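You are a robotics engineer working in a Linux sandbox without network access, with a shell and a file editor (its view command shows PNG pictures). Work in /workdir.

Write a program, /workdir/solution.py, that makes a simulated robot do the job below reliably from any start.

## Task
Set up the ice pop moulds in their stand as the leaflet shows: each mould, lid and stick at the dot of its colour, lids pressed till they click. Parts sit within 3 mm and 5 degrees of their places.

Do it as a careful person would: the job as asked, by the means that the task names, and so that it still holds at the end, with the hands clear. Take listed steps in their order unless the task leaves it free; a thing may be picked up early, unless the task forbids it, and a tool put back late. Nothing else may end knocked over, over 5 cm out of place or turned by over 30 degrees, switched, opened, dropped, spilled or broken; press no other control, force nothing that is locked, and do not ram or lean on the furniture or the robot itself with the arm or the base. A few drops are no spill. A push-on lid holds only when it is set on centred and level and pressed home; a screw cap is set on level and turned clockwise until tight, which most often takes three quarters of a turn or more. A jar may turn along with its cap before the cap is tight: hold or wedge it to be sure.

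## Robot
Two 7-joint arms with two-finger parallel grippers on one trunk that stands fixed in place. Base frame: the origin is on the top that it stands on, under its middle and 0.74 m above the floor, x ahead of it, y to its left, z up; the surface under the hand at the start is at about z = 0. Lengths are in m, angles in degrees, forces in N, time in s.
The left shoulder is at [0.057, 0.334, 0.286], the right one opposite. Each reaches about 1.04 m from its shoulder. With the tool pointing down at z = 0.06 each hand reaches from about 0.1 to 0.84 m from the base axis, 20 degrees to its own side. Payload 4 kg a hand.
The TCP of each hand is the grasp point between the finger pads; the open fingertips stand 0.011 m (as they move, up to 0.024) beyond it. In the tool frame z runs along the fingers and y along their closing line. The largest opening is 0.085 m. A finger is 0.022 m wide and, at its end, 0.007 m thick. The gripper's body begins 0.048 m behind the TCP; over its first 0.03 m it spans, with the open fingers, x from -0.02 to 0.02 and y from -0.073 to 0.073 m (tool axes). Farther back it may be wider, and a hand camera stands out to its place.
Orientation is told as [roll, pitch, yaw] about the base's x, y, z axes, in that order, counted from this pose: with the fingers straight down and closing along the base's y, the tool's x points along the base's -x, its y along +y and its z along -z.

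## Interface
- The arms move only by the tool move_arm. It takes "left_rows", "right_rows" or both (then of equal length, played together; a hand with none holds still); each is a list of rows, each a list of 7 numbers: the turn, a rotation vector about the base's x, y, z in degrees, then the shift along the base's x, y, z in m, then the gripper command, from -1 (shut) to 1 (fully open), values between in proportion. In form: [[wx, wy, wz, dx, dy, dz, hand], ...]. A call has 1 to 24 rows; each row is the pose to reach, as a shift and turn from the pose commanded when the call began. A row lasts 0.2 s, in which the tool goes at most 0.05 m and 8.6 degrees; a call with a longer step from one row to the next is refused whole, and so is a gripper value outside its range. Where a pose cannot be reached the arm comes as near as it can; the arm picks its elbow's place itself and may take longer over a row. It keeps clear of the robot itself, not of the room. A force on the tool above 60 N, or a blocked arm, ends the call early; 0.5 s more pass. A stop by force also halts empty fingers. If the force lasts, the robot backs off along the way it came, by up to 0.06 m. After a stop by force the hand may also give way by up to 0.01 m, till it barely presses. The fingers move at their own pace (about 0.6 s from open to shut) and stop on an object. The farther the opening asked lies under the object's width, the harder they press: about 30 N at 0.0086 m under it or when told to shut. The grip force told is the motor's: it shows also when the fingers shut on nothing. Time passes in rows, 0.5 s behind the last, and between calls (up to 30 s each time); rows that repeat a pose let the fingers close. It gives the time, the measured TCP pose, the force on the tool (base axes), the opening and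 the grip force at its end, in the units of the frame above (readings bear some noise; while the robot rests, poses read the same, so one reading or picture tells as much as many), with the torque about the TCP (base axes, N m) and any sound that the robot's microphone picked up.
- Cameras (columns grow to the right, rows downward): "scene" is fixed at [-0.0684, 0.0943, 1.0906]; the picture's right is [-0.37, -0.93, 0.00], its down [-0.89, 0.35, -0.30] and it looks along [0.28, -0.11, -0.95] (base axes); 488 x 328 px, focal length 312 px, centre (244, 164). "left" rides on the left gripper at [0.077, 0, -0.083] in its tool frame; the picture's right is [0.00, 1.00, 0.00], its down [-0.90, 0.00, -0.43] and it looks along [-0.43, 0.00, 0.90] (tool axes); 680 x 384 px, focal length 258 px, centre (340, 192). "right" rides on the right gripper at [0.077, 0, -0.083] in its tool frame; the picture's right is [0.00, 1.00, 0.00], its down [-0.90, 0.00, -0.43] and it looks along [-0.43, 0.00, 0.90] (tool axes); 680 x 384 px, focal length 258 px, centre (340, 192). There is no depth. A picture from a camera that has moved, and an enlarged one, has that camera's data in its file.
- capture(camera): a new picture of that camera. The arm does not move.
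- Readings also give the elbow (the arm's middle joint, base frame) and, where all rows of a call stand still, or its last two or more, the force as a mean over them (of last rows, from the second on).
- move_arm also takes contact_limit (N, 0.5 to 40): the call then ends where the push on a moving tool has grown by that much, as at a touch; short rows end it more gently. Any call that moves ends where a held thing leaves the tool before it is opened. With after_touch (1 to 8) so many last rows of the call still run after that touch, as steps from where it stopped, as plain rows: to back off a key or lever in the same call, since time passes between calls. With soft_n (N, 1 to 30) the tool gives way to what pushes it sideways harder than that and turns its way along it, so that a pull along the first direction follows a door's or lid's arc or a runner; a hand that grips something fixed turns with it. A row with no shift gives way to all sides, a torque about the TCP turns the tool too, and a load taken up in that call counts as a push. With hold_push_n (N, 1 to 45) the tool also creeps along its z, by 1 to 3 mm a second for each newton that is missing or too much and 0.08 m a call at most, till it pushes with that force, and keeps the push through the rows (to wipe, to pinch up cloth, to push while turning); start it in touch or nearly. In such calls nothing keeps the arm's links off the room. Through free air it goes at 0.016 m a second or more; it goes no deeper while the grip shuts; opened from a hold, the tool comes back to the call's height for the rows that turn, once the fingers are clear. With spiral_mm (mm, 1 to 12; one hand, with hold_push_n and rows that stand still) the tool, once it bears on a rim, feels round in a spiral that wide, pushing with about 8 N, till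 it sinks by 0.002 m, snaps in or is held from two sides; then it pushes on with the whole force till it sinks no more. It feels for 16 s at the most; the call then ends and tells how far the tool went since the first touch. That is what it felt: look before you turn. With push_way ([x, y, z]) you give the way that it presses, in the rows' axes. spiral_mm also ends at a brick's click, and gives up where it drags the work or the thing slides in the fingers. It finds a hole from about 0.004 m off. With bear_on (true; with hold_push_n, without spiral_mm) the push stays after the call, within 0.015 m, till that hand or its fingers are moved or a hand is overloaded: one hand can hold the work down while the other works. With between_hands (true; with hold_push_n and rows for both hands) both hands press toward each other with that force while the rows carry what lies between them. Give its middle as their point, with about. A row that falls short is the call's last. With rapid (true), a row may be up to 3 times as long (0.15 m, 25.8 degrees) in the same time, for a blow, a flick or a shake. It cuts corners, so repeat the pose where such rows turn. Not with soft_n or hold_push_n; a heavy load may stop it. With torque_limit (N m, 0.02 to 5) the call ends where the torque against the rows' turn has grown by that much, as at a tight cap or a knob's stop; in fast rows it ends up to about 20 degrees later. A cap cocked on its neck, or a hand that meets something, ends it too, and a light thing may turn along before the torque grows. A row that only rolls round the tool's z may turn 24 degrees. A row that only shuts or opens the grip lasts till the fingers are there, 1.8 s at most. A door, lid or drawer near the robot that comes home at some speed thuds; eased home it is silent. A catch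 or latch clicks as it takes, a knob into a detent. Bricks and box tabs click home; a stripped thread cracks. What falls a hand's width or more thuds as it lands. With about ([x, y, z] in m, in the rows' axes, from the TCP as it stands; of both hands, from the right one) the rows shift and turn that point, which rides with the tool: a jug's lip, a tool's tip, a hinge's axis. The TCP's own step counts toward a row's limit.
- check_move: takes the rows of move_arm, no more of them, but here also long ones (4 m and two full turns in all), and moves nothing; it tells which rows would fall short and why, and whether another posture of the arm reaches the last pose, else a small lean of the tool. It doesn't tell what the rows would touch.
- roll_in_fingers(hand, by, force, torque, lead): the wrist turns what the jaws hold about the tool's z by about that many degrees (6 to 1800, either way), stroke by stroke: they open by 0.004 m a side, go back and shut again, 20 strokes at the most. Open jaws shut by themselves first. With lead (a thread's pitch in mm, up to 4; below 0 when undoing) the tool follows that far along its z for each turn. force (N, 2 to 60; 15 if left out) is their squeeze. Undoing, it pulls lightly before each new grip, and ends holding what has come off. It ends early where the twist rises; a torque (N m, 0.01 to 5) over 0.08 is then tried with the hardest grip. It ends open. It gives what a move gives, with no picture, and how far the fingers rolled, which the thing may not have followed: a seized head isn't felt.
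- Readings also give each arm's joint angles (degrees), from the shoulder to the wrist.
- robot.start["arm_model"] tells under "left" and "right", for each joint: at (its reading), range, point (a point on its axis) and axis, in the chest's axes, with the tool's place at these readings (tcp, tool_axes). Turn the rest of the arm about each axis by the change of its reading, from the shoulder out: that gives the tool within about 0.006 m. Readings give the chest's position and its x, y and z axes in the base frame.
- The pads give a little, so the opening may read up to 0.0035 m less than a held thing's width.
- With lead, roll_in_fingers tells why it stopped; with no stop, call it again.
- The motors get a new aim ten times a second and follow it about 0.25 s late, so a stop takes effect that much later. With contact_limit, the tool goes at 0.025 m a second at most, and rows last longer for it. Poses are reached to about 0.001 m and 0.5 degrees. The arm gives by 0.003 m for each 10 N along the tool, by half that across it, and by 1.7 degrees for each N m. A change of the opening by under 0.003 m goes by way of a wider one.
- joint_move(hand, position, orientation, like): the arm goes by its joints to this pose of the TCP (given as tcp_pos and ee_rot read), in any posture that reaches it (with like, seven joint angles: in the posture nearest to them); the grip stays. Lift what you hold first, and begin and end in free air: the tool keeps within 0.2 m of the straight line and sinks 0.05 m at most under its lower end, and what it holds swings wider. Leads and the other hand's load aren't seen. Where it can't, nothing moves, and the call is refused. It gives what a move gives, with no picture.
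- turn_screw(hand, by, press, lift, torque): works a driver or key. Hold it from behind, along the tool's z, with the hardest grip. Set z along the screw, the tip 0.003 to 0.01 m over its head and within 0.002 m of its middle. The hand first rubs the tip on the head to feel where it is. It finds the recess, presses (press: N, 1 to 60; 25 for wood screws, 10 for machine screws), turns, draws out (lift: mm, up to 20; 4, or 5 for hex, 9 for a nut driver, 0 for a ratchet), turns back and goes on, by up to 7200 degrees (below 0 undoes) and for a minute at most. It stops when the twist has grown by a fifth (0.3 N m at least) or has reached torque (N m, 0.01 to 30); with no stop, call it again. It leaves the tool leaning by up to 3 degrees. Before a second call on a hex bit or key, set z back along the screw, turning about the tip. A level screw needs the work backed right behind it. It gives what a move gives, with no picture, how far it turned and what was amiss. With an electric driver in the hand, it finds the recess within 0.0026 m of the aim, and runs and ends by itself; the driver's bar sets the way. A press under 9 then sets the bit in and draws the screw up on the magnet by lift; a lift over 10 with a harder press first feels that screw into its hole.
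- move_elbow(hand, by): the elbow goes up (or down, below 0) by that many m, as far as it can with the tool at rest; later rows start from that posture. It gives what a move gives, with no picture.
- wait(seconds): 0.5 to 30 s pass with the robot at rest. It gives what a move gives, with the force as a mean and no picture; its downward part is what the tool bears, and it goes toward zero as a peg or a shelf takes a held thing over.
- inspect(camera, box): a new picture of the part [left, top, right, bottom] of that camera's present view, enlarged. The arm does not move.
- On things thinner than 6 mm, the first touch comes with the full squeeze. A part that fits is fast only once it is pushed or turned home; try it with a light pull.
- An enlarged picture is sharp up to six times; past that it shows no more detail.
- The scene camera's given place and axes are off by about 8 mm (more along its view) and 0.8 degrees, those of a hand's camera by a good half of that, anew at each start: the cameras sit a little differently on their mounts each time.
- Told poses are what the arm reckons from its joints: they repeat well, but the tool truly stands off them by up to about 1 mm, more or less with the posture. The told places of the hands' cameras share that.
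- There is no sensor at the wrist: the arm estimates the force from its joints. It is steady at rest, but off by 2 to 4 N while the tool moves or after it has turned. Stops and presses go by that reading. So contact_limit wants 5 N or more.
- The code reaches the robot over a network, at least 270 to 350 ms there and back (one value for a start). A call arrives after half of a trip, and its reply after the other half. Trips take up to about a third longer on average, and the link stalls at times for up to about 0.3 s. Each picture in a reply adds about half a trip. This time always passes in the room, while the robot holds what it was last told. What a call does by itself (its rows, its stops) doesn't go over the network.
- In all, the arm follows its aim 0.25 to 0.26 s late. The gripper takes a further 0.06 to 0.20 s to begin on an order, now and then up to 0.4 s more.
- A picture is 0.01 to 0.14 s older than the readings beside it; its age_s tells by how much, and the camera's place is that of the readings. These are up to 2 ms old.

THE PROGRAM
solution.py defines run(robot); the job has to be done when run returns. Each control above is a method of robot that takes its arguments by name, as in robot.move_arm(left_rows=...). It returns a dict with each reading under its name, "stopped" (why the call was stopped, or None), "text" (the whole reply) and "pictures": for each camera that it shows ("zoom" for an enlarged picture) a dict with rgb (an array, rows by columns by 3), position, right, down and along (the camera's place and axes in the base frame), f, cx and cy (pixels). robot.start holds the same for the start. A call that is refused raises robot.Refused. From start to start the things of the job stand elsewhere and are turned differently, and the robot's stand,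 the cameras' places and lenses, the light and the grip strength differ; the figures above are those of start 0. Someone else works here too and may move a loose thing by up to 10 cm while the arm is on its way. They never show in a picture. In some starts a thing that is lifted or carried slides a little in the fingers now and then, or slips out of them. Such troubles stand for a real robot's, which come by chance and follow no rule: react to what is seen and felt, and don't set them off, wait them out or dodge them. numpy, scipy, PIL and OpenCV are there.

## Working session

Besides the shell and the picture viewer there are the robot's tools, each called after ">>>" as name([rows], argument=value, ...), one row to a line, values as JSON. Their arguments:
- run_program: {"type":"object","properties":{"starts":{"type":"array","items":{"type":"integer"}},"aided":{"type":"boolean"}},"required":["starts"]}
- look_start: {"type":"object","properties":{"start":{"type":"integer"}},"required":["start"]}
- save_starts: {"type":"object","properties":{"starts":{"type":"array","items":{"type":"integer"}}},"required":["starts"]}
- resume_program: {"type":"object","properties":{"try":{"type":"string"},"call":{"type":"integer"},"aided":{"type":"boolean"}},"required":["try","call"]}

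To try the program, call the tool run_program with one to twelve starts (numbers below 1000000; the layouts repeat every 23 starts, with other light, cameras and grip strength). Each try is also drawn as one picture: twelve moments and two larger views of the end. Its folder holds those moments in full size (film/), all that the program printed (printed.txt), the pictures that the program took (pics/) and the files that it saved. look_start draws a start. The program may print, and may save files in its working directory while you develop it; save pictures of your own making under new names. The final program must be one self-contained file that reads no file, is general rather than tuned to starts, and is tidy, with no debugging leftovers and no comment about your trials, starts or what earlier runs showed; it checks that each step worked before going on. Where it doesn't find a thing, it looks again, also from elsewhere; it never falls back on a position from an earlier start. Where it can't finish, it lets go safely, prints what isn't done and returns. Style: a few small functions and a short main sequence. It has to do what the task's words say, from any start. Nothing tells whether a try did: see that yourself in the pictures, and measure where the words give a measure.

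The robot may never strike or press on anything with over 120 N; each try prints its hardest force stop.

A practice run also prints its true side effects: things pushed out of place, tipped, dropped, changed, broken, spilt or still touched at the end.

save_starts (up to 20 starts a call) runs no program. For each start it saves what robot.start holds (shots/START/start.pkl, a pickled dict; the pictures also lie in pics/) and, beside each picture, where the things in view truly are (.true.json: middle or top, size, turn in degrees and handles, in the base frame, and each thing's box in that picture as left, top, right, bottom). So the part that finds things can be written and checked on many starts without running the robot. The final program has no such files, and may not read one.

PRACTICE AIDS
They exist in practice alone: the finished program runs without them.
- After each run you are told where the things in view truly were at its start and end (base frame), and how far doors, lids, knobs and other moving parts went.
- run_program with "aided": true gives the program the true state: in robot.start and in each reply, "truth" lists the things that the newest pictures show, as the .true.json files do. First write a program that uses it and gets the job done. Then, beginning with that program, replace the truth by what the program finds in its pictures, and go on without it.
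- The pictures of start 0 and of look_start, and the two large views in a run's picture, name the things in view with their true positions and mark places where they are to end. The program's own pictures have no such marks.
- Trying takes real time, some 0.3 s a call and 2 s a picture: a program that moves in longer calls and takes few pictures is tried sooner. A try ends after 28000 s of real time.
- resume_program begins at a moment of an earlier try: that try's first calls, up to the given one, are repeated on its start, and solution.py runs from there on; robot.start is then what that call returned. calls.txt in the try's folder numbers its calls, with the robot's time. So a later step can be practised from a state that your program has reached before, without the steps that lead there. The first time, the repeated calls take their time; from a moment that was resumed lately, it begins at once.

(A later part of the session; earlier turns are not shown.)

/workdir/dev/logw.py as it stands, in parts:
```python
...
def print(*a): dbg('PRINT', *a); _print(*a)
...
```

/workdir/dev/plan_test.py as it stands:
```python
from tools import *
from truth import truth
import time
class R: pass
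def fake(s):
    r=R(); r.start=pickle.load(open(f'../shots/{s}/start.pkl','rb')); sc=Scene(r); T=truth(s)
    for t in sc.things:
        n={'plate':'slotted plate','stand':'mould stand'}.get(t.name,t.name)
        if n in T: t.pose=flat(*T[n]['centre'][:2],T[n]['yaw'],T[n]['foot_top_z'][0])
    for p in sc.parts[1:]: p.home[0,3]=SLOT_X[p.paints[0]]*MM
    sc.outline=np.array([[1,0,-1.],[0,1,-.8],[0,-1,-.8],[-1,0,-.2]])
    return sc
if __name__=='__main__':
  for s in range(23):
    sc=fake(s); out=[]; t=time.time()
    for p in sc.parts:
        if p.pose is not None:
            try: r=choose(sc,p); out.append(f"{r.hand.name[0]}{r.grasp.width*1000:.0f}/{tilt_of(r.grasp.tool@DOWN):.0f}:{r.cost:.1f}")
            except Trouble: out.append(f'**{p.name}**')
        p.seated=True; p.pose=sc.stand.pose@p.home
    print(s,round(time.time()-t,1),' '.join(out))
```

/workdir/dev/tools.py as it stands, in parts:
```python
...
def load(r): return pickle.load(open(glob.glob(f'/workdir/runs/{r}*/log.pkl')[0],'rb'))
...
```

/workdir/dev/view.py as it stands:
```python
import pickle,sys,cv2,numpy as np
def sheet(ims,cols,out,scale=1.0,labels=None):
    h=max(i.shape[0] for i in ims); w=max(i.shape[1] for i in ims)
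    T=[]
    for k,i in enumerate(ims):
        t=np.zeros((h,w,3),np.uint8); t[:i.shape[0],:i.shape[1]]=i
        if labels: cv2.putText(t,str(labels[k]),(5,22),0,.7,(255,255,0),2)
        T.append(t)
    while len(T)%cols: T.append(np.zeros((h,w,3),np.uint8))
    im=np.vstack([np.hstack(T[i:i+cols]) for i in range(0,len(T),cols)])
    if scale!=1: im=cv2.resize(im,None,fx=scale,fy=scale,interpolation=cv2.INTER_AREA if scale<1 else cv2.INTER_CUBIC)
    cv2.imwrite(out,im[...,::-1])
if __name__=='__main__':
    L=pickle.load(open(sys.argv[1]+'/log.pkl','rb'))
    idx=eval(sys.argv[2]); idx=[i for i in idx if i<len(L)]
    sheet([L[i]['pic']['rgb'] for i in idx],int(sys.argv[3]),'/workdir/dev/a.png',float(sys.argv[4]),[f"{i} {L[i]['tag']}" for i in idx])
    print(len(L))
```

```bash
cd /workdir && cat src/e_search.py src/f_hand.py
```

```text
# ---------------------------------------------------------------- finding things

SEARCH_AREA = (-0.06, 0.98, -0.76, 0.76)


class Thing:
    """A thing in the room; `paints` are the labels of its pixels, `pose` is None while it is not found."""

    def __init__(self, name, shape, paints):
        self.name, self.shape, self.paints = name, shape, paints
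        self.pose = None

    def paint_seen(self, pose, views, screens):
        """The share of its inside that shows its paint at this pose, and the number of points in sight."""
        labels = np.concatenate([view.labels_at(apply(pose, self.shape.core), screens) for view in views])
        hits = np.isin(labels, self.paints)
        return hits.sum() / max(np.where(hits | (labels >= WOOD), 1, 0.4).sum(), 1), len(labels)


def paint_shares(views, masks, xs, ys, z):
    """For each point of a level grid, the share of the views that show a paint in line with it."""
    step, total = xs[1] - xs[0], 0
    for view, mask in zip(views, masks):
        plane = inv(view.camera)[:3] @ np.array([[0, step, xs[0]], [step, 0, ys[0]], [0, 0, z], [0, 0, 1]])
        lens = np.array([[view.f, 0, view.centre[0]], [0, view.f, view.centre[1]], [0, 0, 1]])
        total = total + cv2.warpPerspective(mask, lens @ plane, (len(ys), len(xs)),
                                            flags=cv2.INTER_LINEAR | cv2.WARP_INVERSE_MAP)
    return total[..., 0] / (total[..., 1] + 0.7)


def paint_masks(paints, views, screens):
    """For each view, where it shows the paints, and how much each pixel has to say on that."""
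    masks = []
    for view in views:
        seen, hit = ~view.silhouette(view.screens + screens), np.isin(view.labels, paints)
        masks.append(np.float32(np.dstack([hit & seen, np.where(hit | (view.labels >= WOOD), 1, 0.4) * seen])))
    return masks


def stencils(shape, rest, levels, step, yaws):
    """Level slices of a shape at each yaw, weighing +1 in all inside it and -1 in all around it."""
    reach = int(np.linalg.norm(apply(rest, shape.points)[:, :2], axis=1).max() / step) + 4
    offsets = step * np.arange(-reach, reach + 1)
    points = np.stack(np.meshgrid(offsets, offsets, levels, indexing="ij"), -1)
    distance = shape.distance(apply(inv(rest), points)) / step
    inside, around = np.clip(0.6 - distance, 0, 1), (distance > 1) & (distance < 3.5)
    weights = np.float32(inside / inside.sum() - around / around.sum())
    return np.array([cv2.warpAffine(weights, cv2.getRotationMatrix2D((reach, reach), yaw, 1), weights.shape[:2])
                     for yaw in yaws])


def likely_poses(thing, views, rests, screens, outline):
    """The few poses, best first, at which a thing would account for its paint, lying in one of the `rests`."""
    masks = paint_masks(thing.paints, views, screens)
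    step = max(4 * MM, thing.shape.radius / 24)
    xs, ys = np.arange(*SEARCH_AREA[:2], step), np.arange(*SEARCH_AREA[2:], step)
    yaws = np.linspace(0, 360, 2 * int(2.4 * thing.shape.radius / step), endpoint=False)
    off_table = overhang(outline, np.stack(np.meshgrid(xs, ys, indexing="ij"), -1)) > 0.03 - 0.35 * thing.shape.radius
    found = []
    for rest in rests:
        heights = apply(rest, thing.shape.points)[:, 2]
        levels = np.r_[heights.min() + np.ptp(heights) * np.linspace(0.07, 0.93, 5), heights.max() + 3 * step]
        shares = np.float32([paint_shares(views, masks, xs, ys, z) for z in levels])
        kernels = stencils(thing.shape, rest, levels, step, yaws).transpose(0, 3, 1, 2)
        promise = sum(cv2.filter2D(s, -1, k, borderType=cv2.BORDER_CONSTANT) for s, k in zip(shares, kernels.mean(0)))
        i, j = np.unravel_index(np.argsort(off_table - promise, axis=None)[:2000], promise.shape)
        size = kernels.shape[-1]
        padded = np.pad(shares, [(0, 0)] + [(size // 2, size // 2)] * 2)
        patches = np.lib.stride_tricks.sliding_window_view(padded, kernels.shape[1:])[0, i, j]
        scores = np.tensordot(patches, kernels, ([1, 2, 3], [1, 2, 3]))
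        for _ in range(3):
            n, k = np.unravel_index(scores.argmax(), scores.shape)
            found.append((scores[n, k], shift(xs[i[n]], ys[j[n]]) @ turn("z", yaws[k]) @ rest))
            scores[np.hypot(i - i[n], j - j[n]) < 7] = -1
    best = max(score for score, _ in found)
    return [pose for score, pose in sorted(found, key=lambda f: -f[0])[:4] if score > max(0.7 * best, 0.12)]


def settle(shape, pose, views, reach, angle, screens=()):
    """Fits a thing that lies on something level; it may be `reach` (mm) and `angle` off in that plane."""
    level = shift(*pose[:3, 3]) @ turn("z", yaw_of(pose))
    return fit(shape, pose, views, [reach, reach, 0.7, 0.3, 0.3, angle], [reach, reach, 0, 0, 0, angle], screens, level)


def best_match(thing, guesses, views, screens, angle=14.0):
    """The fitted guess that the views bear out best, or None if they bear out none."""
    reach = max(7.0, thing.shape.radius / MM / 12)
    angle = min(angle, 1.2 * reach * MM / np.linalg.norm(thing.shape.half[:2]) / DEG)
    best, best_merit = None, 0.0
    for guess in guesses:
        if thing.paint_seen(guess, views, screens)[0] > 0.2:
            pose, share = settle(thing.shape, guess, views, reach, angle, screens)
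            paint, count = thing.paint_seen(pose, views, screens)
            if share > 0.4 and paint > 0.33 and count > 60 and share * paint > best_merit:
                best, best_merit = pose, share * paint
    return best


def read_dots(stand_pose, views, screens):
    """For each colour the number of the slot that has its dot; None if the dots don't show clearly."""
    spots = np.vstack([ring(0, 7, 7, 3.5)[::3], [[0, 0, 0]]])
    votes = np.array([np.bincount(np.concatenate([v.labels_at(apply(stand_pose, dot + spots), screens)
                                                  for v in views]), minlength=OTHER + 1)[:6] for dot in DOTS]).T
    colours, slots = linear_sum_assignment(-votes)
    return slots if (votes[colours, slots] > 0.6 * votes.sum(0)[slots] + 2).sum() >= 5 else None


def table_outline(views):
    """The sides of the table top as seen, as rows (a, b, c) with a x + b y + c below zero on it."""
    xs, ys = np.arange(-0.2, 1.1, 0.01), np.arange(-1.0, 1.0, 0.01)
    top = np.uint8(paint_shares(views, paint_masks([TABLE], views, COLUMNS), xs, ys, 0) > 0.45)
    i, j = np.nonzero(cv2.erode(top, np.ones((3, 3), np.uint8)))
    return ConvexHull(np.vstack([np.c_[xs[i], ys[j]], [[-0.1, 0.42], [-0.1, -0.42]]])).equations


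def overhang(outline, points):
    """How far the points lie beyond the table's sides."""
    return (points[..., :2] @ outline[:, :2].T + outline[:, 2]).max(-1)


def colour_balance(views):
    """The gains that give the table top, which fills most of these views, its usual colour."""
    grid = np.stack(np.meshgrid(np.arange(0.1, 0.5, 0.01), np.arange(-0.45, 0.45, 0.01), 0), -1).reshape(-1, 3)
    colours = np.vstack([v.sample(v.smooth, v.project(grid)[:, None])[v.shows(grid), 0] for v in views])
    usual = np.median(colours, axis=0)
    for _ in range(3):
        tint = np.linalg.norm(unit(colours) - unit(usual), axis=1)
        usual = np.median(colours[tint <= np.median(tint)], axis=0)
    return TABLE_RGB / usual


# ---------------------------------------------------------------- moving a hand

class Trouble(Exception):
    """A step did not work out; things have to be looked at and planned anew."""


def spaced(poses, speed):
    """Poses one row apart along a path, with a soft start and stop."""
    steps = [step_of(inv(a) @ b) for a, b in zip(poses, poses[1:])]
    efforts = [max(np.linalg.norm(s[:3]) / 0.046, np.linalg.norm(s[3:]) / (8 * DEG), 1e-6) / speed for s in steps]
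    marks = np.r_[0, np.cumsum(efforts)]
    count = int(np.ceil(marks[-1] + 1.2)) if marks[-1] > 0.4 else 1
    paces = np.minimum(1, 0.4 + 0.6 * np.minimum(np.arange(count), np.arange(count)[::-1]))
    result = []
    for mark in marks[-1] * np.cumsum(paces) / paces.sum():
        i = min(np.searchsorted(marks, mark, "right") - 1, len(steps) - 1)
        result.append(poses[i] @ nudge(steps[i] * (mark - marks[i]) / efforts[i]))
    return result


class Hand:
    """One arm with its gripper and camera; `load` is the part it holds and `held` its pose in the tool frame."""

    def __init__(self, robot, name):
        self.robot, self.name, self.side = robot, name, SIDE[name]
        self.correction, self.balance = np.eye(4), np.ones(3)
        self.grip, self.load, self.held, self.clicked = 1.0, None, None, False
        self.lens = View(robot.start["pictures"][name])
        self.note(robot.start)

    def note(self, reply):
        self.pose = shift(*reply[self.name + "_tcp_pos"])
        self.pose[:3, :3] = Rotation.from_euler("xyz", reply[self.name + "_ee_rot"], degrees=True).as_matrix()
        self.pose = self.pose @ DOWN
        self.joints = np.array(reply[self.name + "_joint angles"])
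        self.opening = reply[self.name + "_opening"]
        self.clicked |= any(line.startswith("heard") and ("snap" in line or "click" in line)
                            for line in reply["text"].splitlines())

    def rows(self, start, poses):
        turns = [Rotation.from_matrix(p[:3, :3] @ start[:3, :3].T).as_rotvec(degrees=True) for p in poses]
        return {self.name + "_rows": [[*map(float, np.r_[w, p[:3, 3] - start[:3, 3]]), self.grip]
                                      for w, p in zip(turns, poses)]}

    def follow(self, path, speed=1.0, **options):
        """Goes through the poses of `path`; tells whether it got to the end unhindered."""
        poses = [self.pose] + spaced([self.pose, *path], speed)
        for first in range(0, len(poses) - 1, 24):
            reply = self.robot.move_arm(**self.rows(poses[first], poses[first + 1:first + 25]), **options)
            self.note(reply)
            if reply["stopped"] or "out of reach" in reply["text"]:
                return False
        self.pose = path[-1]
        return True

    def go(self, path, **options):
        if not self.follow(path, **options):
            raise Trouble(f"the {self.name} hand was held up")

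    def rise(self, height):
        self.follow([raised(self.pose, height)])

    def swing(self, joints):
        """Takes up a posture by moving the joints."""
        pose = forward(self.side, joints)[0] @ DOWN
        angles = Rotation.from_matrix(pose[:3, :3]).as_euler("xyz", degrees=True)
        self.note(self.robot.joint_move(hand=self.name, position=pose[:3, 3].tolist(),
                                        orientation=angles.tolist(), like=joints.tolist()))

    def set_opening(self, width):
        self.grip = float(np.clip(2 * width / FULL_OPENING - 1, -1, 1))
        self.follow([self.pose])

    def body(self):
        return fingers(round(self.opening / MM)), self.pose

    def box_around(self, points):
        self.lens.camera = self.pose @ MOUNT @ self.correction
        pixels, size = self.lens.project(points), np.array(self.lens.rgb.shape[1::-1])
        low, high = np.clip([pixels.min(0) - 14, pixels.max(0) + 14], 0, size)
        extent = size * np.clip(((high - low) / size).max(), 0.22, 1)
        corner = np.clip((low + high - extent) / 2, 0, size - extent)
        return [int(value) for value in np.r_[corner, corner + extent]]

    def look(self, points=None):
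        """A new view, enlarged to the given points if there are any."""
        if points is None:
            view = View(self.robot.capture(camera=self.name)["pictures"][self.name])
        else:
            view = View(self.robot.inspect(camera=self.name, box=self.box_around(points))["pictures"]["zoom"])
        self.pose = view.tool
        view.camera, view.screens = view.told @ self.correction, [self.body()]
        view.classify(self.balance)
        return view
```

```bash
cd /workdir && cat src/g_plan.py src/h_scene.py
```

```text
# ---------------------------------------------------------------- choosing grasps and ways

HOVER, RELEASE = 0.05, 0.006
LEANS = (0, 12, -12, 24, -24, 35, -35, 45, -45)
LINK_RADIUS = 0.056
PARKED = np.array([-15.0, -20, 0, 60, 0, 90, 0])


class Kind:
    """How a kind of part is gripped and fitted (mm).

    `widths` maps the turn of the closing line to the width across it, the preferred one first; the pads
    cover the part from `floor` to `top`; it goes `depth` into its support when lined up within `play`.
    Its turn as seen from afar may be off by `doubt` degrees.
    """

    def __init__(self, shape, widths, floor, top, depth, play, doubt):
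        self.shape, self.depth, self.play, self.doubt = shape, depth * MM, play * MM, doubt
        self.grasps = []
        for (rank, spin), flip, lean in itertools.product(enumerate(widths), (0, 180), LEANS):
            width, tool = widths[spin] * MM, turn("z", spin + flip) @ DOWN @ turn("y", lean)
            pad = apply(tool, np.array([[x, 0, tip_reach(width) - z] for x in np.linspace(-0.011, 0.011, 23)
                                        for z in np.linspace(0, 0.02, 21)]))
            rise = floor * MM - pad[:, 2].min()
            x, y, _ = pad[pad[:, 2] + rise < top * MM].mean(0)
            self.grasps.append(Grasp(shift(-x, -y, rise) @ tool, width, 0.4 * rank + abs(lean) / 20))
        self.grasps.sort(key=lambda grasp: grasp.cost)


Grasp = collections.namedtuple("Grasp", "tool width cost")
Plan = collections.namedtuple("Plan", "hand grasp opening twist cost")
Way = collections.namedtuple("Way", "room first start middle end last steps")


def clearances(points, bodies, cap):
    """The distance of the points to each body, up to `cap`."""
    low, high = points.min(0), points.max(0)
    for shape, pose in bodies:
        middle = apply(pose, shape.middle)
        if np.linalg.norm(middle - np.clip(middle, low, high)) < shape.radius + cap:
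            local = (points - pose[:3, 3]) @ pose[:3, :3]
            local = local[(np.abs(local - shape.middle) < shape.half + cap).all(1)]
            if len(local):
                yield min(cap, shape.distance(local).min())


def crowding(points, bodies, least, ample):
    """A cost that rises as the points come nearer than `ample` to the bodies or the table, without end at `least`."""
    gaps = np.array([min(ample, points[:, 2].min()), *clearances(points, bodies, ample)])
    return np.inf if gaps.min() < least else (((ample - gaps) / (ample - least)) ** 2).sum()


def link_points(side, joints):
    """Points along the middle of the arm, from the upper arm to the back of the hand."""
    tool, (top, elbow, wrist) = forward(side, joints)
    corners = np.array([0.6 * top + 0.4 * elbow, elbow, wrist, apply(tool, np.array([0, 0, -0.2]))])
    return np.vstack([corners, along(corners[:-1], corners[1:], 0.03)[0]])


def arm_bodies(side, joints):
    """An arm in a posture, for the other one to keep away from."""
    tool = forward(side, joints)[0]
    return [(BALL, shift(*point)) for point in link_points(side, joints)[::2]] + [(HAND_BACK, tool), (fingers(60), tool)]


def strain(joints):
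    """A cost for joints that are near their ends, and for a wrist or an elbow that is nearly straight."""
    room = np.r_[(JOINT_LIMITS - np.abs(joints)) / [30, 20, 30, 8, 30, 10, 45], (joints[[3, 5]] - [20, 10]) / 20]
    return np.inf if room.min() < 0 else 1.5 * (np.maximum(0, 1 - room) ** 2).sum() + 0.3 * (joints[6] / 90) ** 2


def posture(side, tool, bodies):
    """The cost and the joint angles of the easiest posture for a tool pose."""
    best = np.inf, None
    for swivel in (0, 25, -25, 50, -50):
        joints, cost = backward(side, tool, swivel), abs(swivel) / 30
        if joints is not None and cost < best[0]:
            cost += strain(joints) + crowding(link_points(side, joints), bodies, LINK_RADIUS + 0.005, LINK_RADIUS + 0.04)
            best = min(best, (cost, joints), key=lambda entry: entry[0])
    return best


def reach_cost(side, tool, rise, bodies, outline):
    """The cost of the arm's coming down to a tool pose from `rise` above it."""
    cost = 0.0
    for pose in (tool, raised(tool, rise)):
        if cost < np.inf:
            cost += posture(side, pose, bodies)[0] / 2
        if cost < np.inf:
            cost += crowding(apply(pose, HAND_BACK.skin), bodies, 6 * MM, 30 * MM) / 2
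    outmost = np.vstack([apply(tool, HAND_BACK.points), apply(tool, ring(-HAND / MM, 110, 110, 55))])
    return cost + (max(0, overhang(outline, outmost).max() + 0.02) / 0.05) ** 2


def finger_cost(tool, opening, bodies):
    points = apply(tool, fingers(round(opening / MM)).skin)
    return crowding(np.vstack([points, points + 0.03 * UP]), bodies, 0.6 * MM, 10 * MM)


def plans(hand, part, seat, bodies, outline):
    """Yields ever cheaper ways for a hand to take a part and bring it to `seat`, either way round."""
    best, bodies = np.inf, bodies + arm_bodies(-hand.side, PARKED)
    for grasp in part.kind.grasps:
        if grasp.cost >= best:
            break
        tool = part.pose @ grasp.tool
        cost = grasp.cost + reach_cost(hand.side, tool, HOVER + 0.02, bodies, outline)
        if cost >= best:
            continue
        extra, opening = min((finger_cost(tool, grasp.width + slack, bodies) + worry, grasp.width + slack)
                             for slack, worry in ((0.014, 0.0), (0.007, 0.3)))
        for twist in (np.eye(4), turn("z", 180)):
            goal = seat @ twist @ grasp.tool
            total = cost + extra + reach_cost(hand.side, goal, part.kind.depth + 0.035, bodies, outline)
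            if total < best:
                total += finger_cost(goal, grasp.width + RELEASE, bodies)
            if total < best:
                best = total
                yield Plan(hand, grasp, opening, twist, total)


def route(hand, goal, things, robot_bodies):
    """A way to a tool pose: straight up over the loose things, across along the joints' arcs, straight down."""
    points = np.vstack([hand.body()[0].skin, HAND_BACK.skin]
                       + ([apply(hand.held, hand.load.shape.skin)] if hand.load else []))
    bodies = things + robot_bodies

    def above(pose, height):
        for rise in np.linspace(max(0.0, height - apply(pose, points)[:, 2].min()), 0, 9):
            joints = posture(hand.side, raised(pose, rise), bodies)[1]
            if joints is not None:
                return raised(pose, rise), joints
        return pose, hand.joints if pose is hand.pose else None

    def least_room(steps):
        room = 0.02
        for joints in steps:
            links, skin = link_points(hand.side, joints), apply(forward(hand.side, joints)[0], points)
            room = min([room, skin[:, 2].min() - 0.02, *clearances(skin, bodies, 0.02),
                        *(each - LINK_RADIUS for each in clearances(links, things, LINK_RADIUS + 0.02)),
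                        *(each - LINK_RADIUS + 0.02 for each in clearances(links, robot_bodies, LINK_RADIUS))])
            if room < best.room:
                break
        return room

    def consider(first, start, middle, end, last):
        steps = np.vstack([np.linspace(a, b, 2 + int(np.abs(b - a).max() / 4))[1:]
                           for a, b in ((start, middle), (middle, end))])
        return max(best, Way(least_room(steps[:-1]) - 1e-4, first, start, middle, end, last, steps),
                   key=lambda way: way.room)

    best, random = Way(-1.0, *[None] * 6), np.random.default_rng(0)
    for height in (0.125, 0.17, 0.23, 0.31):
        (first, start), (last, end) = above(hand.pose, height), above(goal, height)
        if end is not None and best.room < 0.015:
            best = consider(first, start, (start + end) / 2, end, last)
    for _ in range(200):
        if -1 < best.room < 0.012:
            middle = best.middle + random.normal(size=7) * [8, 8, 0, 8, 8, 10, 15]
            if strain(middle) < 2 and tilt_of(forward(hand.side, middle)[0] @ DOWN) < 55:
                best = consider(best.first, best.start, middle, best.end, best.last)
    if best.room < 0.003:
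        raise Trouble(f"no clear way for the {hand.name} hand")
    return [best.first, *(forward(hand.side, joints)[0] for joints in best.steps[:-1]), best.last]


# ---------------------------------------------------------------- what stands where

KINDS = {"plate": Kind(PLATE, {0: 58}, 1.7, 9, 12, 0.8, 2),
         "mould": Kind(MOULD, {0: 50, 90: 29}, 74, 84, 72, 0.8, 8),
         "lid": Kind(LID, {90: 14, 0: 24}, 11.2, 22, 6, 0.6, 10),
         "stick": Kind(STICK, {90: 6.4, 0: 14}, 89, 110, 74, 1.2, 1)}
SEAT_HEIGHTS = {"plate": 0.074, "mould": 0.011, "lid": 0.089, "stick": 0.037}
STATIONS = [[(0.36, 0.33, 90), (0.36, 0.2, 180), (0.36, 0.05, -90), (0.38, -0.1, 90)],
            [(0.28, 0.12, 130), (0.55, 0.05, -110), (0.58, 0.3, 180), (0.32, 0.42, -110)]]


class Part(Thing):
    """A thing to be fitted onto its `support`; `home` is its place in the stand's frame."""

    def __init__(self, name, paint, support):
        self.kind = KINDS[name.split()[-1]]
        super().__init__(name, self.kind.shape, [paint])
        self.support, self.seated = support, False
        self.home = shift(0, POST_Y * MM, SEAT_HEIGHTS[name.split()[-1]])


class Scene:
    """The two hands, the things on the table and where each was last seen."""

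    def __init__(self, robot):
        self.hands = [Hand(robot, name) for name in SIDE]
        self.leaflet = Thing("leaflet", LEAFLET, [LIGHT, GREY])
        self.stand = Thing("stand", STAND, [DARK, GREY])
        self.block = Thing("block", BLOCK, [WOOD])
        self.plate = Part("plate", LIGHT, self.stand)
        self.parts, supports = [self.plate], [self.plate] * 6
        for kind in ("mould", "lid", "stick"):
            supports = [Part(f"{colour} {kind}", paint, supports[paint]) for paint, colour in enumerate(COLOURS)]
            self.parts += supports
        self.things = [self.leaflet, self.plate, self.stand, self.block] + self.parts[1:]
        self.outline = None

    def bodies(self, *without):
        return COLUMNS + [(t.shape, t.pose) for t in self.things if t.pose is not None and t not in without]

    def rack(self):
        """The stand with all that is seated in it, as one shape."""
        return joined([(STAND, np.eye(4))] + [(part.shape, part.home) for part in self.parts if part.seated])

    def other(self, hand):
        return self.hands[hand is self.hands[0]]

    def set_stand(self, pose):
        self.stand.pose = pose
        for part in self.parts:
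            if part.seated:
                part.pose = pose @ part.home

    def travel(self, hand, goal):
        path = route(hand, goal, self.bodies()[len(COLUMNS):],
                     COLUMNS + arm_bodies(-hand.side, self.other(hand).joints))
        for leg in (path[:1], path[1:], [goal]):
            if any(gap(hand.pose, pose)[0] > 2 * MM or gap(hand.pose, pose)[1] > 0.5 for pose in leg):
                hand.go(leg)

    def park(self, hand):
        pose = forward(hand.side, PARKED)[0]
        if gap(hand.pose, pose)[0] > 0.03:
            self.travel(hand, pose)

    def take_turn(self, hand):
        self.park(self.other(hand))

    def tour(self, hand, stations):
        """Wide views from high above the table."""
        self.take_turn(hand)
        views = []
        for x, y, yaw in stations:
            self.travel(hand, upright_tool(x, y * hand.side, 0.38, yaw * hand.side))
            views.append(hand.look())
        return views

    def locate(self, thing, views, outline):
        screens = self.bodies(thing)
        if thing.shape is STICK and self.block.pose is not None:
            thing.pose = best_match(thing, [self.block.pose @ bed for bed in STICK_BEDS], views, screens, 0.5)
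        else:
            guesses = likely_poses(thing, views, [np.eye(4)], screens, outline)
            if thing is self.stand:
                guesses += [guess @ turn("z", 180) for guess in guesses]
            thing.pose = best_match(thing, guesses, views, screens)

    def missing(self):
        return [thing for thing in self.things if thing.pose is None and all(thing is not h.load for h in self.hands)]

    def first_survey(self):
        """Tours the table with both hands, learns how their cameras sit and finds the things."""
        for hand in self.hands:
            hand.rise(0.4 - hand.pose[2, 3])
            hand.set_opening(0.05)
        for hand in sorted(self.hands, key=lambda h: -h.side * h.pose[1, 3]):
            hand.swing(PARKED)
        tours, close_ups = [], []
        for hand in self.hands:
            views = self.tour(hand, STATIONS[0])
            close_up = hand.look(apply(hand.pose, pads(hand.opening + 0.02).points))
            close_up.screens = []
            hand.correction, share = fit_pads(close_up, hand.opening)
            hand.balance = colour_balance(views)
            for view in views:
                view.camera = view.told @ hand.correction
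                view.classify(hand.balance)
            tours.append(views)
            close_ups.append((pads(hand.opening), close_up.tool, close_up))
        views = tours[0] + tours[1]
        self.outline = table_outline(views)
        for thing in (self.leaflet, self.plate, self.stand):
            self.locate(thing, views, self.outline)
        gauges = [(t.shape, shift(*t.pose[:2, 3]) @ turn("z", yaw_of(t.pose))) for t in (self.plate, self.stand) if t.pose is not None]
        for hand, own, close_up in zip(self.hands, tours, close_ups):
            hand.correction = calibrate(hand.correction, [close_up], gauges, own)
            for view in own:
                view.camera = view.told @ hand.correction
        for thing in self.missing():
            self.locate(thing, views, self.outline)
        slots = read_dots(self.stand.pose, views, self.bodies(self.stand))
        for part in self.parts[1:]:
            part.home[0, 3] = SLOT_X[slots[part.paints[0]]] * MM

    def forget_moved(self, views):
        for thing in self.things:
            if thing.pose is not None and not getattr(thing, "seated", False):
                paint, count = thing.paint_seen(thing.pose, views, self.bodies(thing))
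                if count > 100 and paint < 0.25:
                    print("moved", thing.name, paint, count)
                    thing.pose = None

    def find_missing(self, first):
        views = []
        for stations, hand in itertools.product(STATIONS, (first, self.other(first))):
            if self.missing():
                views += self.tour(hand, stations)
                self.forget_moved(views)
                for thing in self.missing():
                    self.locate(thing, views, self.outline)
```

```bash
cd /workdir && cat src/i_work.py; cat dev/logw.py dev/x1.py dev/build.sh
```

```text
# ---------------------------------------------------------------- taking and fitting a part

TOUCH, PRESS = 8.0, 35.0


def choose(scene, part):
    seat = scene.stand.pose @ part.home
    options = [plan for hand in scene.hands for plan in plans(hand, part, seat, scene.bodies(part), scene.outline)]
    if not options:
        raise Trouble("no grasp can reach it")
    return min(options, key=lambda plan: plan.cost + 0.3 * (plan.hand.pose[2, 3] > 0.5))


def sight(scene, hand, part, reach):
    """Measures a part that lies under the hand."""
    view, screens = hand.look(apply(part.pose, part.shape.points)), scene.bodies(part)
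    pose, share = settle(part.shape, part.pose, [view], reach, part.kind.doubt, screens)
    if share < 0.6 or part.paint_seen(pose, [view], screens)[0] < 0.3:
        part.pose = None
        raise Trouble("it is not where it was")
    part.pose = pose


def squared(held):
    """A part's pose in the tool frame, moved to lie flat against the pads and midway between them."""
    axis = held[:3, np.abs(held[1, :3]).argmax()]
    held = held.copy()
    held[:3, :3] = Rotation.from_rotvec(np.cross(axis * np.sign(axis[1]), [0, 1, 0])).as_matrix() @ held[:3, :3]
    held[1, 3] = 0.0
    return held


def fetch(scene, part, plan):
    hand, grasp = plan.hand, plan.grasp
    scene.take_turn(hand)
    hand.set_opening(plan.opening)
    scene.travel(hand, raised(part.pose @ grasp.tool, HOVER))
    sight(scene, hand, part, 8)
    hand.follow([raised(part.pose @ grasp.tool, 0.03), part.pose @ grasp.tool], contact_limit=TOUCH)
    sight(scene, hand, part, 3)
    if gap(hand.pose, part.pose @ grasp.tool)[0] > 1.2 * MM:
        hand.follow([part.pose @ grasp.tool], contact_limit=TOUCH)
    if gap(hand.pose, part.pose @ grasp.tool)[0] > 3 * MM:
        raise Trouble("the fingers don't get round it")
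    hand.held, hand.load, part.pose = squared(inv(hand.pose) @ part.pose), part, None
    hand.set_opening(0.0)
    check_hold(hand, grasp)
    hand.go([raised(hand.pose, 0.045)], speed=0.5)
    check_hold(hand, grasp)


def check_hold(hand, grasp):
    if abs(hand.opening - grasp.width) > 4 * MM:
        hand.load = None
        raise Trouble("it is not between the fingers")


def measure_load(hand, view):
    """Finds how the part sits in the fingers, where it may have slid and turned."""
    pivot = view.tool @ shift(0, 0, tip_reach(hand.opening) - 6 * MM)
    last = inv(pivot) @ view.tool @ squared(hand.held)
    starts = [(0, None)] + [(angle, [10, 0, 10, 0, 5, 0]) for angle in (0, 8, -8, 16, -16, 25, -25, 35, -35)]
    pose, share = best_fit(fit(hand.load.shape, pivot @ turn("y", angle) @ last, [view], [3, 0.7, 3, 0.5, 4, 0.4],
                               search, (), pivot) for angle, search in starts)
    if share < 0.65:
        raise Trouble("it doesn't show clearly in the fingers")
    hand.held = inv(view.tool) @ pose
    view.screens.append((hand.load.shape, pose))


def sight_stand(scene, hand, vantages):
    """Measures the stand from the given tool poses."""
    views = []
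    for vantage in vantages:
        scene.travel(hand, vantage)
        views.append(hand.look())
        views[-1].screens.append((hand.load.shape, hand.pose @ hand.held))
    seated = [part for part in scene.parts if part.seated]
    pose, share = settle(scene.rack(), scene.stand.pose, views, 8, 3, scene.bodies(scene.stand, *seated))
    if share < 0.45:
        raise Trouble("the stand is not where it was")
    scene.set_stand(pose)


def line_up(scene, part, plan):
    """Brings the held part to just above its support, by pictures of both; returns the pose it is to reach."""
    hand, support = plan.hand, part.support
    seat = inv(support.home) @ part.home if support is not scene.stand else part.home

    def over(height, aside=0.0):
        return raised(base @ seat @ shift(0, aside) @ plan.twist, part.kind.depth + height) @ inv(hand.held)

    base = support.pose
    sight_stand(scene, hand, [over(0.035, y) for y in ((-0.075, 0.075) if part is scene.plate else (0,))])
    base, views = support.pose, []
    scene.travel(hand, over(0.035))
    check_hold(hand, plan.grasp)
    for attempt in range(5):
        mouth = apply(raised(base @ seat, part.kind.depth), ring(0, 50, 70))
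        views.append(hand.look(np.vstack([apply(hand.pose @ hand.held, part.shape.points), mouth])))
        measure_load(hand, views[-1])
        if part is not scene.plate:
            searches = [None] + [[reach, reach, 0, 0, 0, 0.7 if support is scene.plate else 3] for reach in (3, 7)]
            base, share = best_fit(fit(support.shape, base, views, [2, 2, 0.7, 0.3, 0.3, 2], search,
                                       scene.bodies(support)) for search in searches)
            if share < 0.65:
                raise Trouble("its place doesn't show clearly")
        miss = apply(over(0.005) @ hand.held, part.shape.points) - apply(hand.pose @ hand.held, part.shape.points)
        if attempt and np.abs(miss[:, :2]).max() < part.kind.play:
            break
        hand.go([over(0.012), over(0.005)], contact_limit=TOUCH)
        check_hold(hand, plan.grasp)
    return base @ seat @ plan.twist


def insert(scene, part, plan):
    """Lowers the held part into its place, presses a lid till it clicks, and lets go."""
    hand = plan.hand
    seat = line_up(scene, part, plan)
    home, hand.clicked = seat @ inv(hand.held), False
    hand.follow([raised(home, -0.006)], contact_limit=TOUCH)
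    if hand.pose[2, 3] > home[2, 3] + 3 * MM:
        raise Trouble("it doesn't go in")
    if part.shape is LID:
        touch = hand.pose
        hand.follow([raised(touch, -0.016)], contact_limit=PRESS / 2 if hand.clicked else PRESS)
        hand.follow([touch])
        if not hand.clicked:
            raise Trouble("it doesn't click")
    hand.set_opening(plan.grasp.width + RELEASE)
    hand.load, part.pose = None, seat
    hand.go([raised(home, 0.045)], speed=0.6)
    view = hand.look(apply(seat, part.shape.points))
    pose, share = best_fit(fit(part.shape, seat, [view], [1, 1, 2, 1, 1, 2], search, scene.bodies(part))
                           for search in (None, [3, 3, 5, 0, 0, 0]))
    if share < 0.6 or gap(seat, pose)[0] > 3 * MM or gap(seat, pose)[1] > 4:
        print("doubt", part.name, share, gap(seat, pose))
    part.seated = True


def install(scene, part):
    hand, plan = scene.hands[0], None
    for _ in range(6):
        try:
            if not hand.load:
                scene.find_missing(hand)
                if part.pose is None:
                    return
                plan = choose(scene, part)
                hand = plan.hand
                fetch(scene, part, plan)
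            insert(scene, part, plan)
            return
        except Trouble as trouble:
            print(f"{part.name}: {trouble}")
            hand.look()
            hand.rise(0.04)
            if hand.load and abs(hand.opening - plan.grasp.width) > 4 * MM:
                hand.load = None
            hand.look()
    if hand.load:
        raise Trouble("giving up")


def run(robot):
    scene = Scene(robot)
    scene.first_survey()
    for part in scene.parts:
        if part.support is scene.stand or part.support.seated:
            install(scene, part)
            if part.pose is None and part in scene.things:
                print("lost", part.name)
                scene.things.remove(part)
    for hand in scene.hands:
        scene.park(hand)


# ==== development logging
import pickle, time, traceback
LOG = []; NOTES = []; CLOCK = [0.0]
def show(T): return f"{(T[:3,3]*1000).round(1).tolist()} r{Rotation.from_matrix(T[:3,:3]).as_euler('xyz',degrees=True).round(1).tolist()}"
def dbg(*a): NOTES.append(f"[{len(LOG)} t{CLOCK[0]:.0f}] " + ' '.join(str(x) for x in a))
def strip(r):
    if not isinstance(r, dict): return r
    r = dict(r)
    if r.get('pictures'): r['pictures'] = {k: {**p, 'rgb': int(np.asarray(p['rgb']).sum())} for k, p in r['pictures'].items()}
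    return r
class Spy:
    def __init__(s, robot): s.robot = robot; s.start = robot.start; s.Refused = robot.Refused
    def __getattr__(s, name):
        def call(**kw):
            try: r = getattr(s.robot, name)(**kw)
            except s.Refused as e:
                LOG.append((name, kw, ('refused', str(e)))); dbg('REFUSED', name, e); raise
            LOG.append((name, kw, strip(r))); CLOCK[0] = r.get('t', CLOCK[0])
            if name in ('move_arm', 'joint_move', 'wait'):
                odd = [l for l in r['text'].split('\n') if not l.startswith(('t:', 'left_', 'right_', 'chest', 'left joints allow', 'right joints allow', 'stops so far', 'hardest press')) and l.strip() and l != r['stopped']]
                h = kw.get('hand') or ('left' if 'left_rows' in kw else 'right')
                if r['stopped'] or odd or 'contact_limit' in kw: dbg('   ', h, kw.get('contact_limit'), r['stopped'], odd, r[h + '_tcp_pos'], 'F', r[h + '_force'], 'w', r[h + '_opening'])
            return r
        return call
def trace(name, fmt, owner=None):
    f = getattr(owner, name) if owner else globals()[name]
    def g(*a, **k):
        r = f(*a, **k)
        try:
            m = fmt(r, *a, **k)
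            if m: dbg(name, m)
        except Exception as e: dbg(name, 'fmt', repr(e))
        return r
    setattr(owner, name, g) if owner else globals().__setitem__(name, g)
NAMES = {id(v): k for k, v in list(globals().items()) if isinstance(v, Shape)}
FITS = []
def _fit(r, shape, pose, views, spread, search=None, screens=(), frame=None):
    if len(views) < 4 and len(LOG) > 25:
        FITS.append((len(LOG), NAMES[id(shape)], r[0], r[1], views[-1].camera))
        return f"{NAMES[id(shape)]} v{len(views)} {r[1]:.2f} d{show(inv(pose) @ r[0])}"
class _N(dict):
    def __contains__(s, k): return True
    def __missing__(s, k): return 'other'
NAMES = _N(NAMES)
trace('fit', _fit)
trace('fit_pads', lambda r, *a: f"{show(r[0])} {r[1]:.2f}")
trace('calibrate', lambda r, *a: show(r))
trace('locate', lambda r, s, t, *a, **k: f"{t.name} {None if t.pose is None else show(t.pose)}", Scene)
trace('choose', lambda r, s, p, *a: f"==== {p.name} {r.hand.name} w{r.grasp.width*1000:.0f} o{r.opening*1000:.0f} lean{tilt_of(r.grasp.tool@DOWN):.0f} cost{r.cost:.1f} at {show(p.pose)}")
trace('measure_load', lambda r, h, *a: f"{show(h.held)} q{h.joints.round().tolist()}")
_print = print
def print(*a): dbg('PRINT', *a); _print(*a)
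_run = run
def run(robot):
    t0 = time.time(); c0 = time.process_time()
    try: _run(Spy(robot))
    except Exception: dbg(traceback.format_exc()); _print(traceback.format_exc()[-600:])
    finally:
        if 'REPLAY' not in globals():
            pickle.dump(dict(start=strip(robot.start), log=LOG, fits=FITS), open('log.pkl', 'wb')); open('notes.txt', 'w').write('\n'.join(NOTES) + '\n')
        _print(f"t {CLOCK[0]:.0f} real {time.time()-t0:.0f} cpu {time.process_time()-c0:.0f} calls {len(LOG)}")

import pickle
def run(robot):
    sc=Scene(robot); out=[]
    for hand in sc.hands:
        hand.rise(0.4 - hand.pose[2, 3]); hand.set_opening(0.04)
    for hand in sorted(sc.hands, key=lambda h: -h.side * h.pose[1, 3]): hand.swing(PARKED)
    h=sc.hands[1]; rnd=np.random.default_rng(1)
    h.swing(backward(-1,upright_tool(.35,0,.35,0)))
    shown=0
    for k in range(240):
        kind=k%3; c=np.array([[.06,.33],[0,0],[.06,-.33]][kind])
        a=rnd.uniform(*[(-80,10),(-70,60),(-20,70)][kind])*DEG; d=np.array([np.cos(a),np.sin(a),0])
        z=rnd.uniform(.035,.25); lean=rnd.uniform(*[(0,30),(0,30),(25,45)][kind])
        R=nudge(np.r_[0,0,0,np.cross(UP,d)*lean*DEG])@turn('z',rnd.uniform(-180,180))@DOWN
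        A=shift(*c,z)@shift(*(d*.22))@R; B=shift(*c,z)@shift(*(d*.04))@R
        q=backward(-1,A)
        if q is None or strain(q)>3: continue
        steps=np.linspace(h.joints,q,10)[1:]; P=[forward(-1,j)[0] for j in steps]+[A@nudge(step_of(inv(A)@B)*s) for s in np.linspace(0,1,13)[1:]]
        r=robot.check_move(**h.rows(h.pose,P)); out.append((kind,P,r['text']))
        if shown<2: print(r.keys(),r['text'][:900]); shown+=1
    pickle.dump(out,open('probe.pkl','wb'))
    sc.outline=None
    for i in range(2):
        sc.park(h); print('parked',h.joints)
        sc.travel(h,upright_tool(.33,-.4,.3,0)); print(h.joints)
    r=robot.move_elbow(hand='right',by=0.3); h.note(r); print(r['t'],h.joints,r['text'].splitlines()[-3:])
    r=robot.move_elbow(hand='right',by=-0.02); h.note(r); print(r['t'],h.joints)
    r=robot.move_elbow(hand='right',by=0.3); h.note(r); print(r['t'],h.joints,h.pose[:3,3])
    r=robot.move_elbow(hand='right',by=0.3); h.note(r); print(r['t'],h.joints,h.pose[:3,3])
#!/bin/bash
cd /workdir; cat src/[a-y]_*.py "$@" > solution.py; python3 -m py_compile solution.py && date
```

```bash
cd /workdir/dev && cat > p1.py <<'E'
import pickle,re,numpy as np
D=pickle.load(open('../runs/014_start4/probe.pkl','rb'))
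print(len(D))
from collections import Counter
c=Counter()
for kind,P,t in D:
    rs=re.findall(r'row (\d+): ([^;]*);',t)
    c[(kind,tuple(sorted(set(r[1] for r in rs))))]+=1
for k,v in sorted(c.items()): print(k,v)
for kind,P,t in D[:6]: print(kind,t[:700]);print()
E
python3 p1.py; cat tools.py | head -60; cat r7.py; cat dry.py
```

```text
195
(0, ('joint 6, 7 at its end (1 is at the shoulder)',)) 10
(0, ('joint 7 at its end (1 is at the shoulder)',)) 15
(0, ('the arm would meet the other arm',)) 23
(0, ("the arm would meet the robot's body",)) 13
(1, ()) 19
(1, ('joint 1, 7 at its end (1 is at the shoulder)',)) 1
(1, ('joint 6, 7 at its end (1 is at the shoulder)',)) 20
(1, ("the arm would meet the robot's body",)) 22
(2, ('joint 4 at its end (1 is at the shoulder)',)) 1
(2, ('joint 6, 7 at its end (1 is at the shoulder)',)) 32
(2, ("the arm would meet the robot's body",)) 39
0 right hand would fall short: row 9, 10, 11, 12, 13, 14, 15, 16, 17, 18, 19, 20, 21 (row 9: joint 6, 7 at its end (1 is at the shoulder); short by 0.005 m and 51.0 degrees; no clear posture reaches the last pose from here)

1 every row is in reach

0 right hand would fall short: row 16, 17, 18, 19, 20, 21 (row 16: the arm would meet the other arm; short by 0.007 m and 0.0 degrees; no clear posture reaches the last pose from here)

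2 right hand would fall short: row 9, 10, 11, 12, 13, 14, 15, 16, 17, 18, 19, 20, 21 (row 9: joint 6, 7 at its end (1 is at the shoulder); short by 0.004 m and 42.0 degrees; no clear posture reaches the last pose from here)

1 every row is in reach

2 right hand would fall short: row 8, 9, 10, 11, 12, 13, 14, 15, 16, 17, 18, 19, 20, 21 (row 8: joint 6, 7 at its end (1 is at the shoulder); short by 0.004 m and 54.0 degrees; no clear posture reaches the last pose from here)

import sys,pickle,glob
sys.path.insert(0,'/workdir/dev')
from view import sheet
from scipy.optimize import least_squares
for f in sorted(glob.glob('/workdir/src/[a-y]_*.py')): exec(compile(open(f).read(),f,'exec'))
np.set_printoptions(precision=4,suppress=True,linewidth=170)
def load(r): return pickle.load(open(glob.glob(f'/workdir/runs/{r}*/log.pkl')[0],'rb'))
def draw(v,items,screens=(),im=None):
    im=np.ascontiguousarray(v.rgb.copy()) if im is None else im
    for shape,pose in items:
        e=Edges(v,shape,pose,2*MM,screens)
        if not len(e.points): continue
        m,t=e.match(pose,.35*MM)
        for p,tt in zip(e.pixels,t): cv2.circle(im,tuple(int(x) for x in np.rint(p*16)),12,(0,255,0) if tt>.3 else (255,0,255),-1,cv2.LINE_AA,4)
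    return im
def flat(x,y,yaw,z=0): return shift(x,y,z)@turn('z',yaw)
def show(T): return f"{(T[:3,3]*1000).round(2)} rot {Rotation.from_matrix(T[:3,:3]).as_euler('xyz',degrees=True).round(2)}"
from ov import *
def swivel(side,q):
    tool,(s,e,w)=forward(side,np.array(q)); a=unit(w-s); aside=unit(np.cross(UP,a)); return np.degrees(np.arctan2((e-s)@aside,(e-s)@np.cross(a,aside)))
if __name__=='__main__':
  r=Run(sys.argv[1]); a,b=int(sys.argv[2]),int(sys.argv[3])
  for i,l in enumerate(r.log[a-1:b],a):
    if l[0] in('move_arm','joint_move'):
        h=l[1].get('hand') or ('left' if 'left_rows' in l[1] else 'right'); q=l[2][h+'_joint angles']
        print(i,l[0][:4],h[0],len(l[1].get(h+'_rows',[])),l[2]['t'],l[2][h+'_tcp_pos'],'el',l[2][h+'_elbow'],np.round(q).astype(int).tolist(),'sw',round(swivel(SIDE[h],q)),'LEANT' if 'leant' in l[2]['text'] else '')
# kinematic dry run: no pictures, perfect arm
import tools, sys, time
from tools import *
from plan_test import fake
G=tools.__dict__
class Robot:
    class Refused(Exception): pass
def follow(self,path,speed=1.0,**o):
    P=spaced([self.pose,*path],speed); T[0]+=.2*len(P)/(1 if 'contact_limit' not in o else 4)+.9; self.pose=path[-1]
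    q=posture(self.side,self.pose,[])[1]
    if q is not None: self.joints=q
    self.opening=max((self.grip+1)*.0425,W[0] if self.load else 0); return True
T=[0];W=[0]
Hand.follow=follow
def swing(self,q): self.pose=forward(self.side,q)[0]; self.joints=q
Hand.swing=swing
for s in (eval(sys.argv[1]) if len(sys.argv)>1 else range(23)):
    sc=fake(s); T[0]=0; t=time.time(); out=[]
    sc.leaflet.pose=sc.plate.pose@turn('z',0 if (sc.plate.pose[:2,1]@(sc.plate.pose[:2,3]-sc.stand.pose[:2,3]))>0 else 180)@shift(0,.09)
    for h in sc.hands: h.swing(PARKED); h.set_opening(.05)
    Hand.look=lambda *a:None
    for st in STATIONS:
        for h in sc.hands: sc.tour(h,st)
    T[0]=0
    for p in sc.parts:
        if p.pose is not None:
          try:
            r=choose(sc,p); h=r.hand; W[0]=r.grasp.width
            sc.take_turn(h); h.set_opening(r.opening); sc.travel(h,raised(p.pose@r.grasp.tool,HOVER)); h.go([p.pose@r.grasp.tool]); h.held=inv(r.grasp.tool); h.load=p; p.pose=None; h.set_opening(0); h.rise(.045)
            g=sc.stand.pose@p.home@r.twist@r.grasp.tool; sc.travel(h,raised(g,p.kind.depth+.035)); h.go([g]); h.load=None; h.set_opening(r.grasp.width+RELEASE); h.rise(.045)
          except Trouble as e:
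            out.append(f'{p.name} {e}')
            if 0 and 'way' in str(e):
                tb=e.__traceback__
                while tb.tb_next: tb=tb.tb_next
                L=tb.tb_frame.f_locals; print(p.name,h.name,'load' if h.load else 'empty',show(h.pose),'->',show(L['goal']),L['end'],'leaflet',show(sc.leaflet.pose))
                for height in (.125,.23):
                  (f,a),(l,b)=L['above'](h.pose,height),L['above'](L['goal'],height)
                  if b is not None:
                    Q=np.linspace(a,b,12); print('  ',a.round(),b.round(),[round(L['clearance'](forward(h.side,q)[0],q)*1000) for q in Q])
            h.load=None
        p.seated=True; p.pose=sc.stand.pose@p.home
    print(s,round(T[0]),round(time.time()-t,1),out)
```

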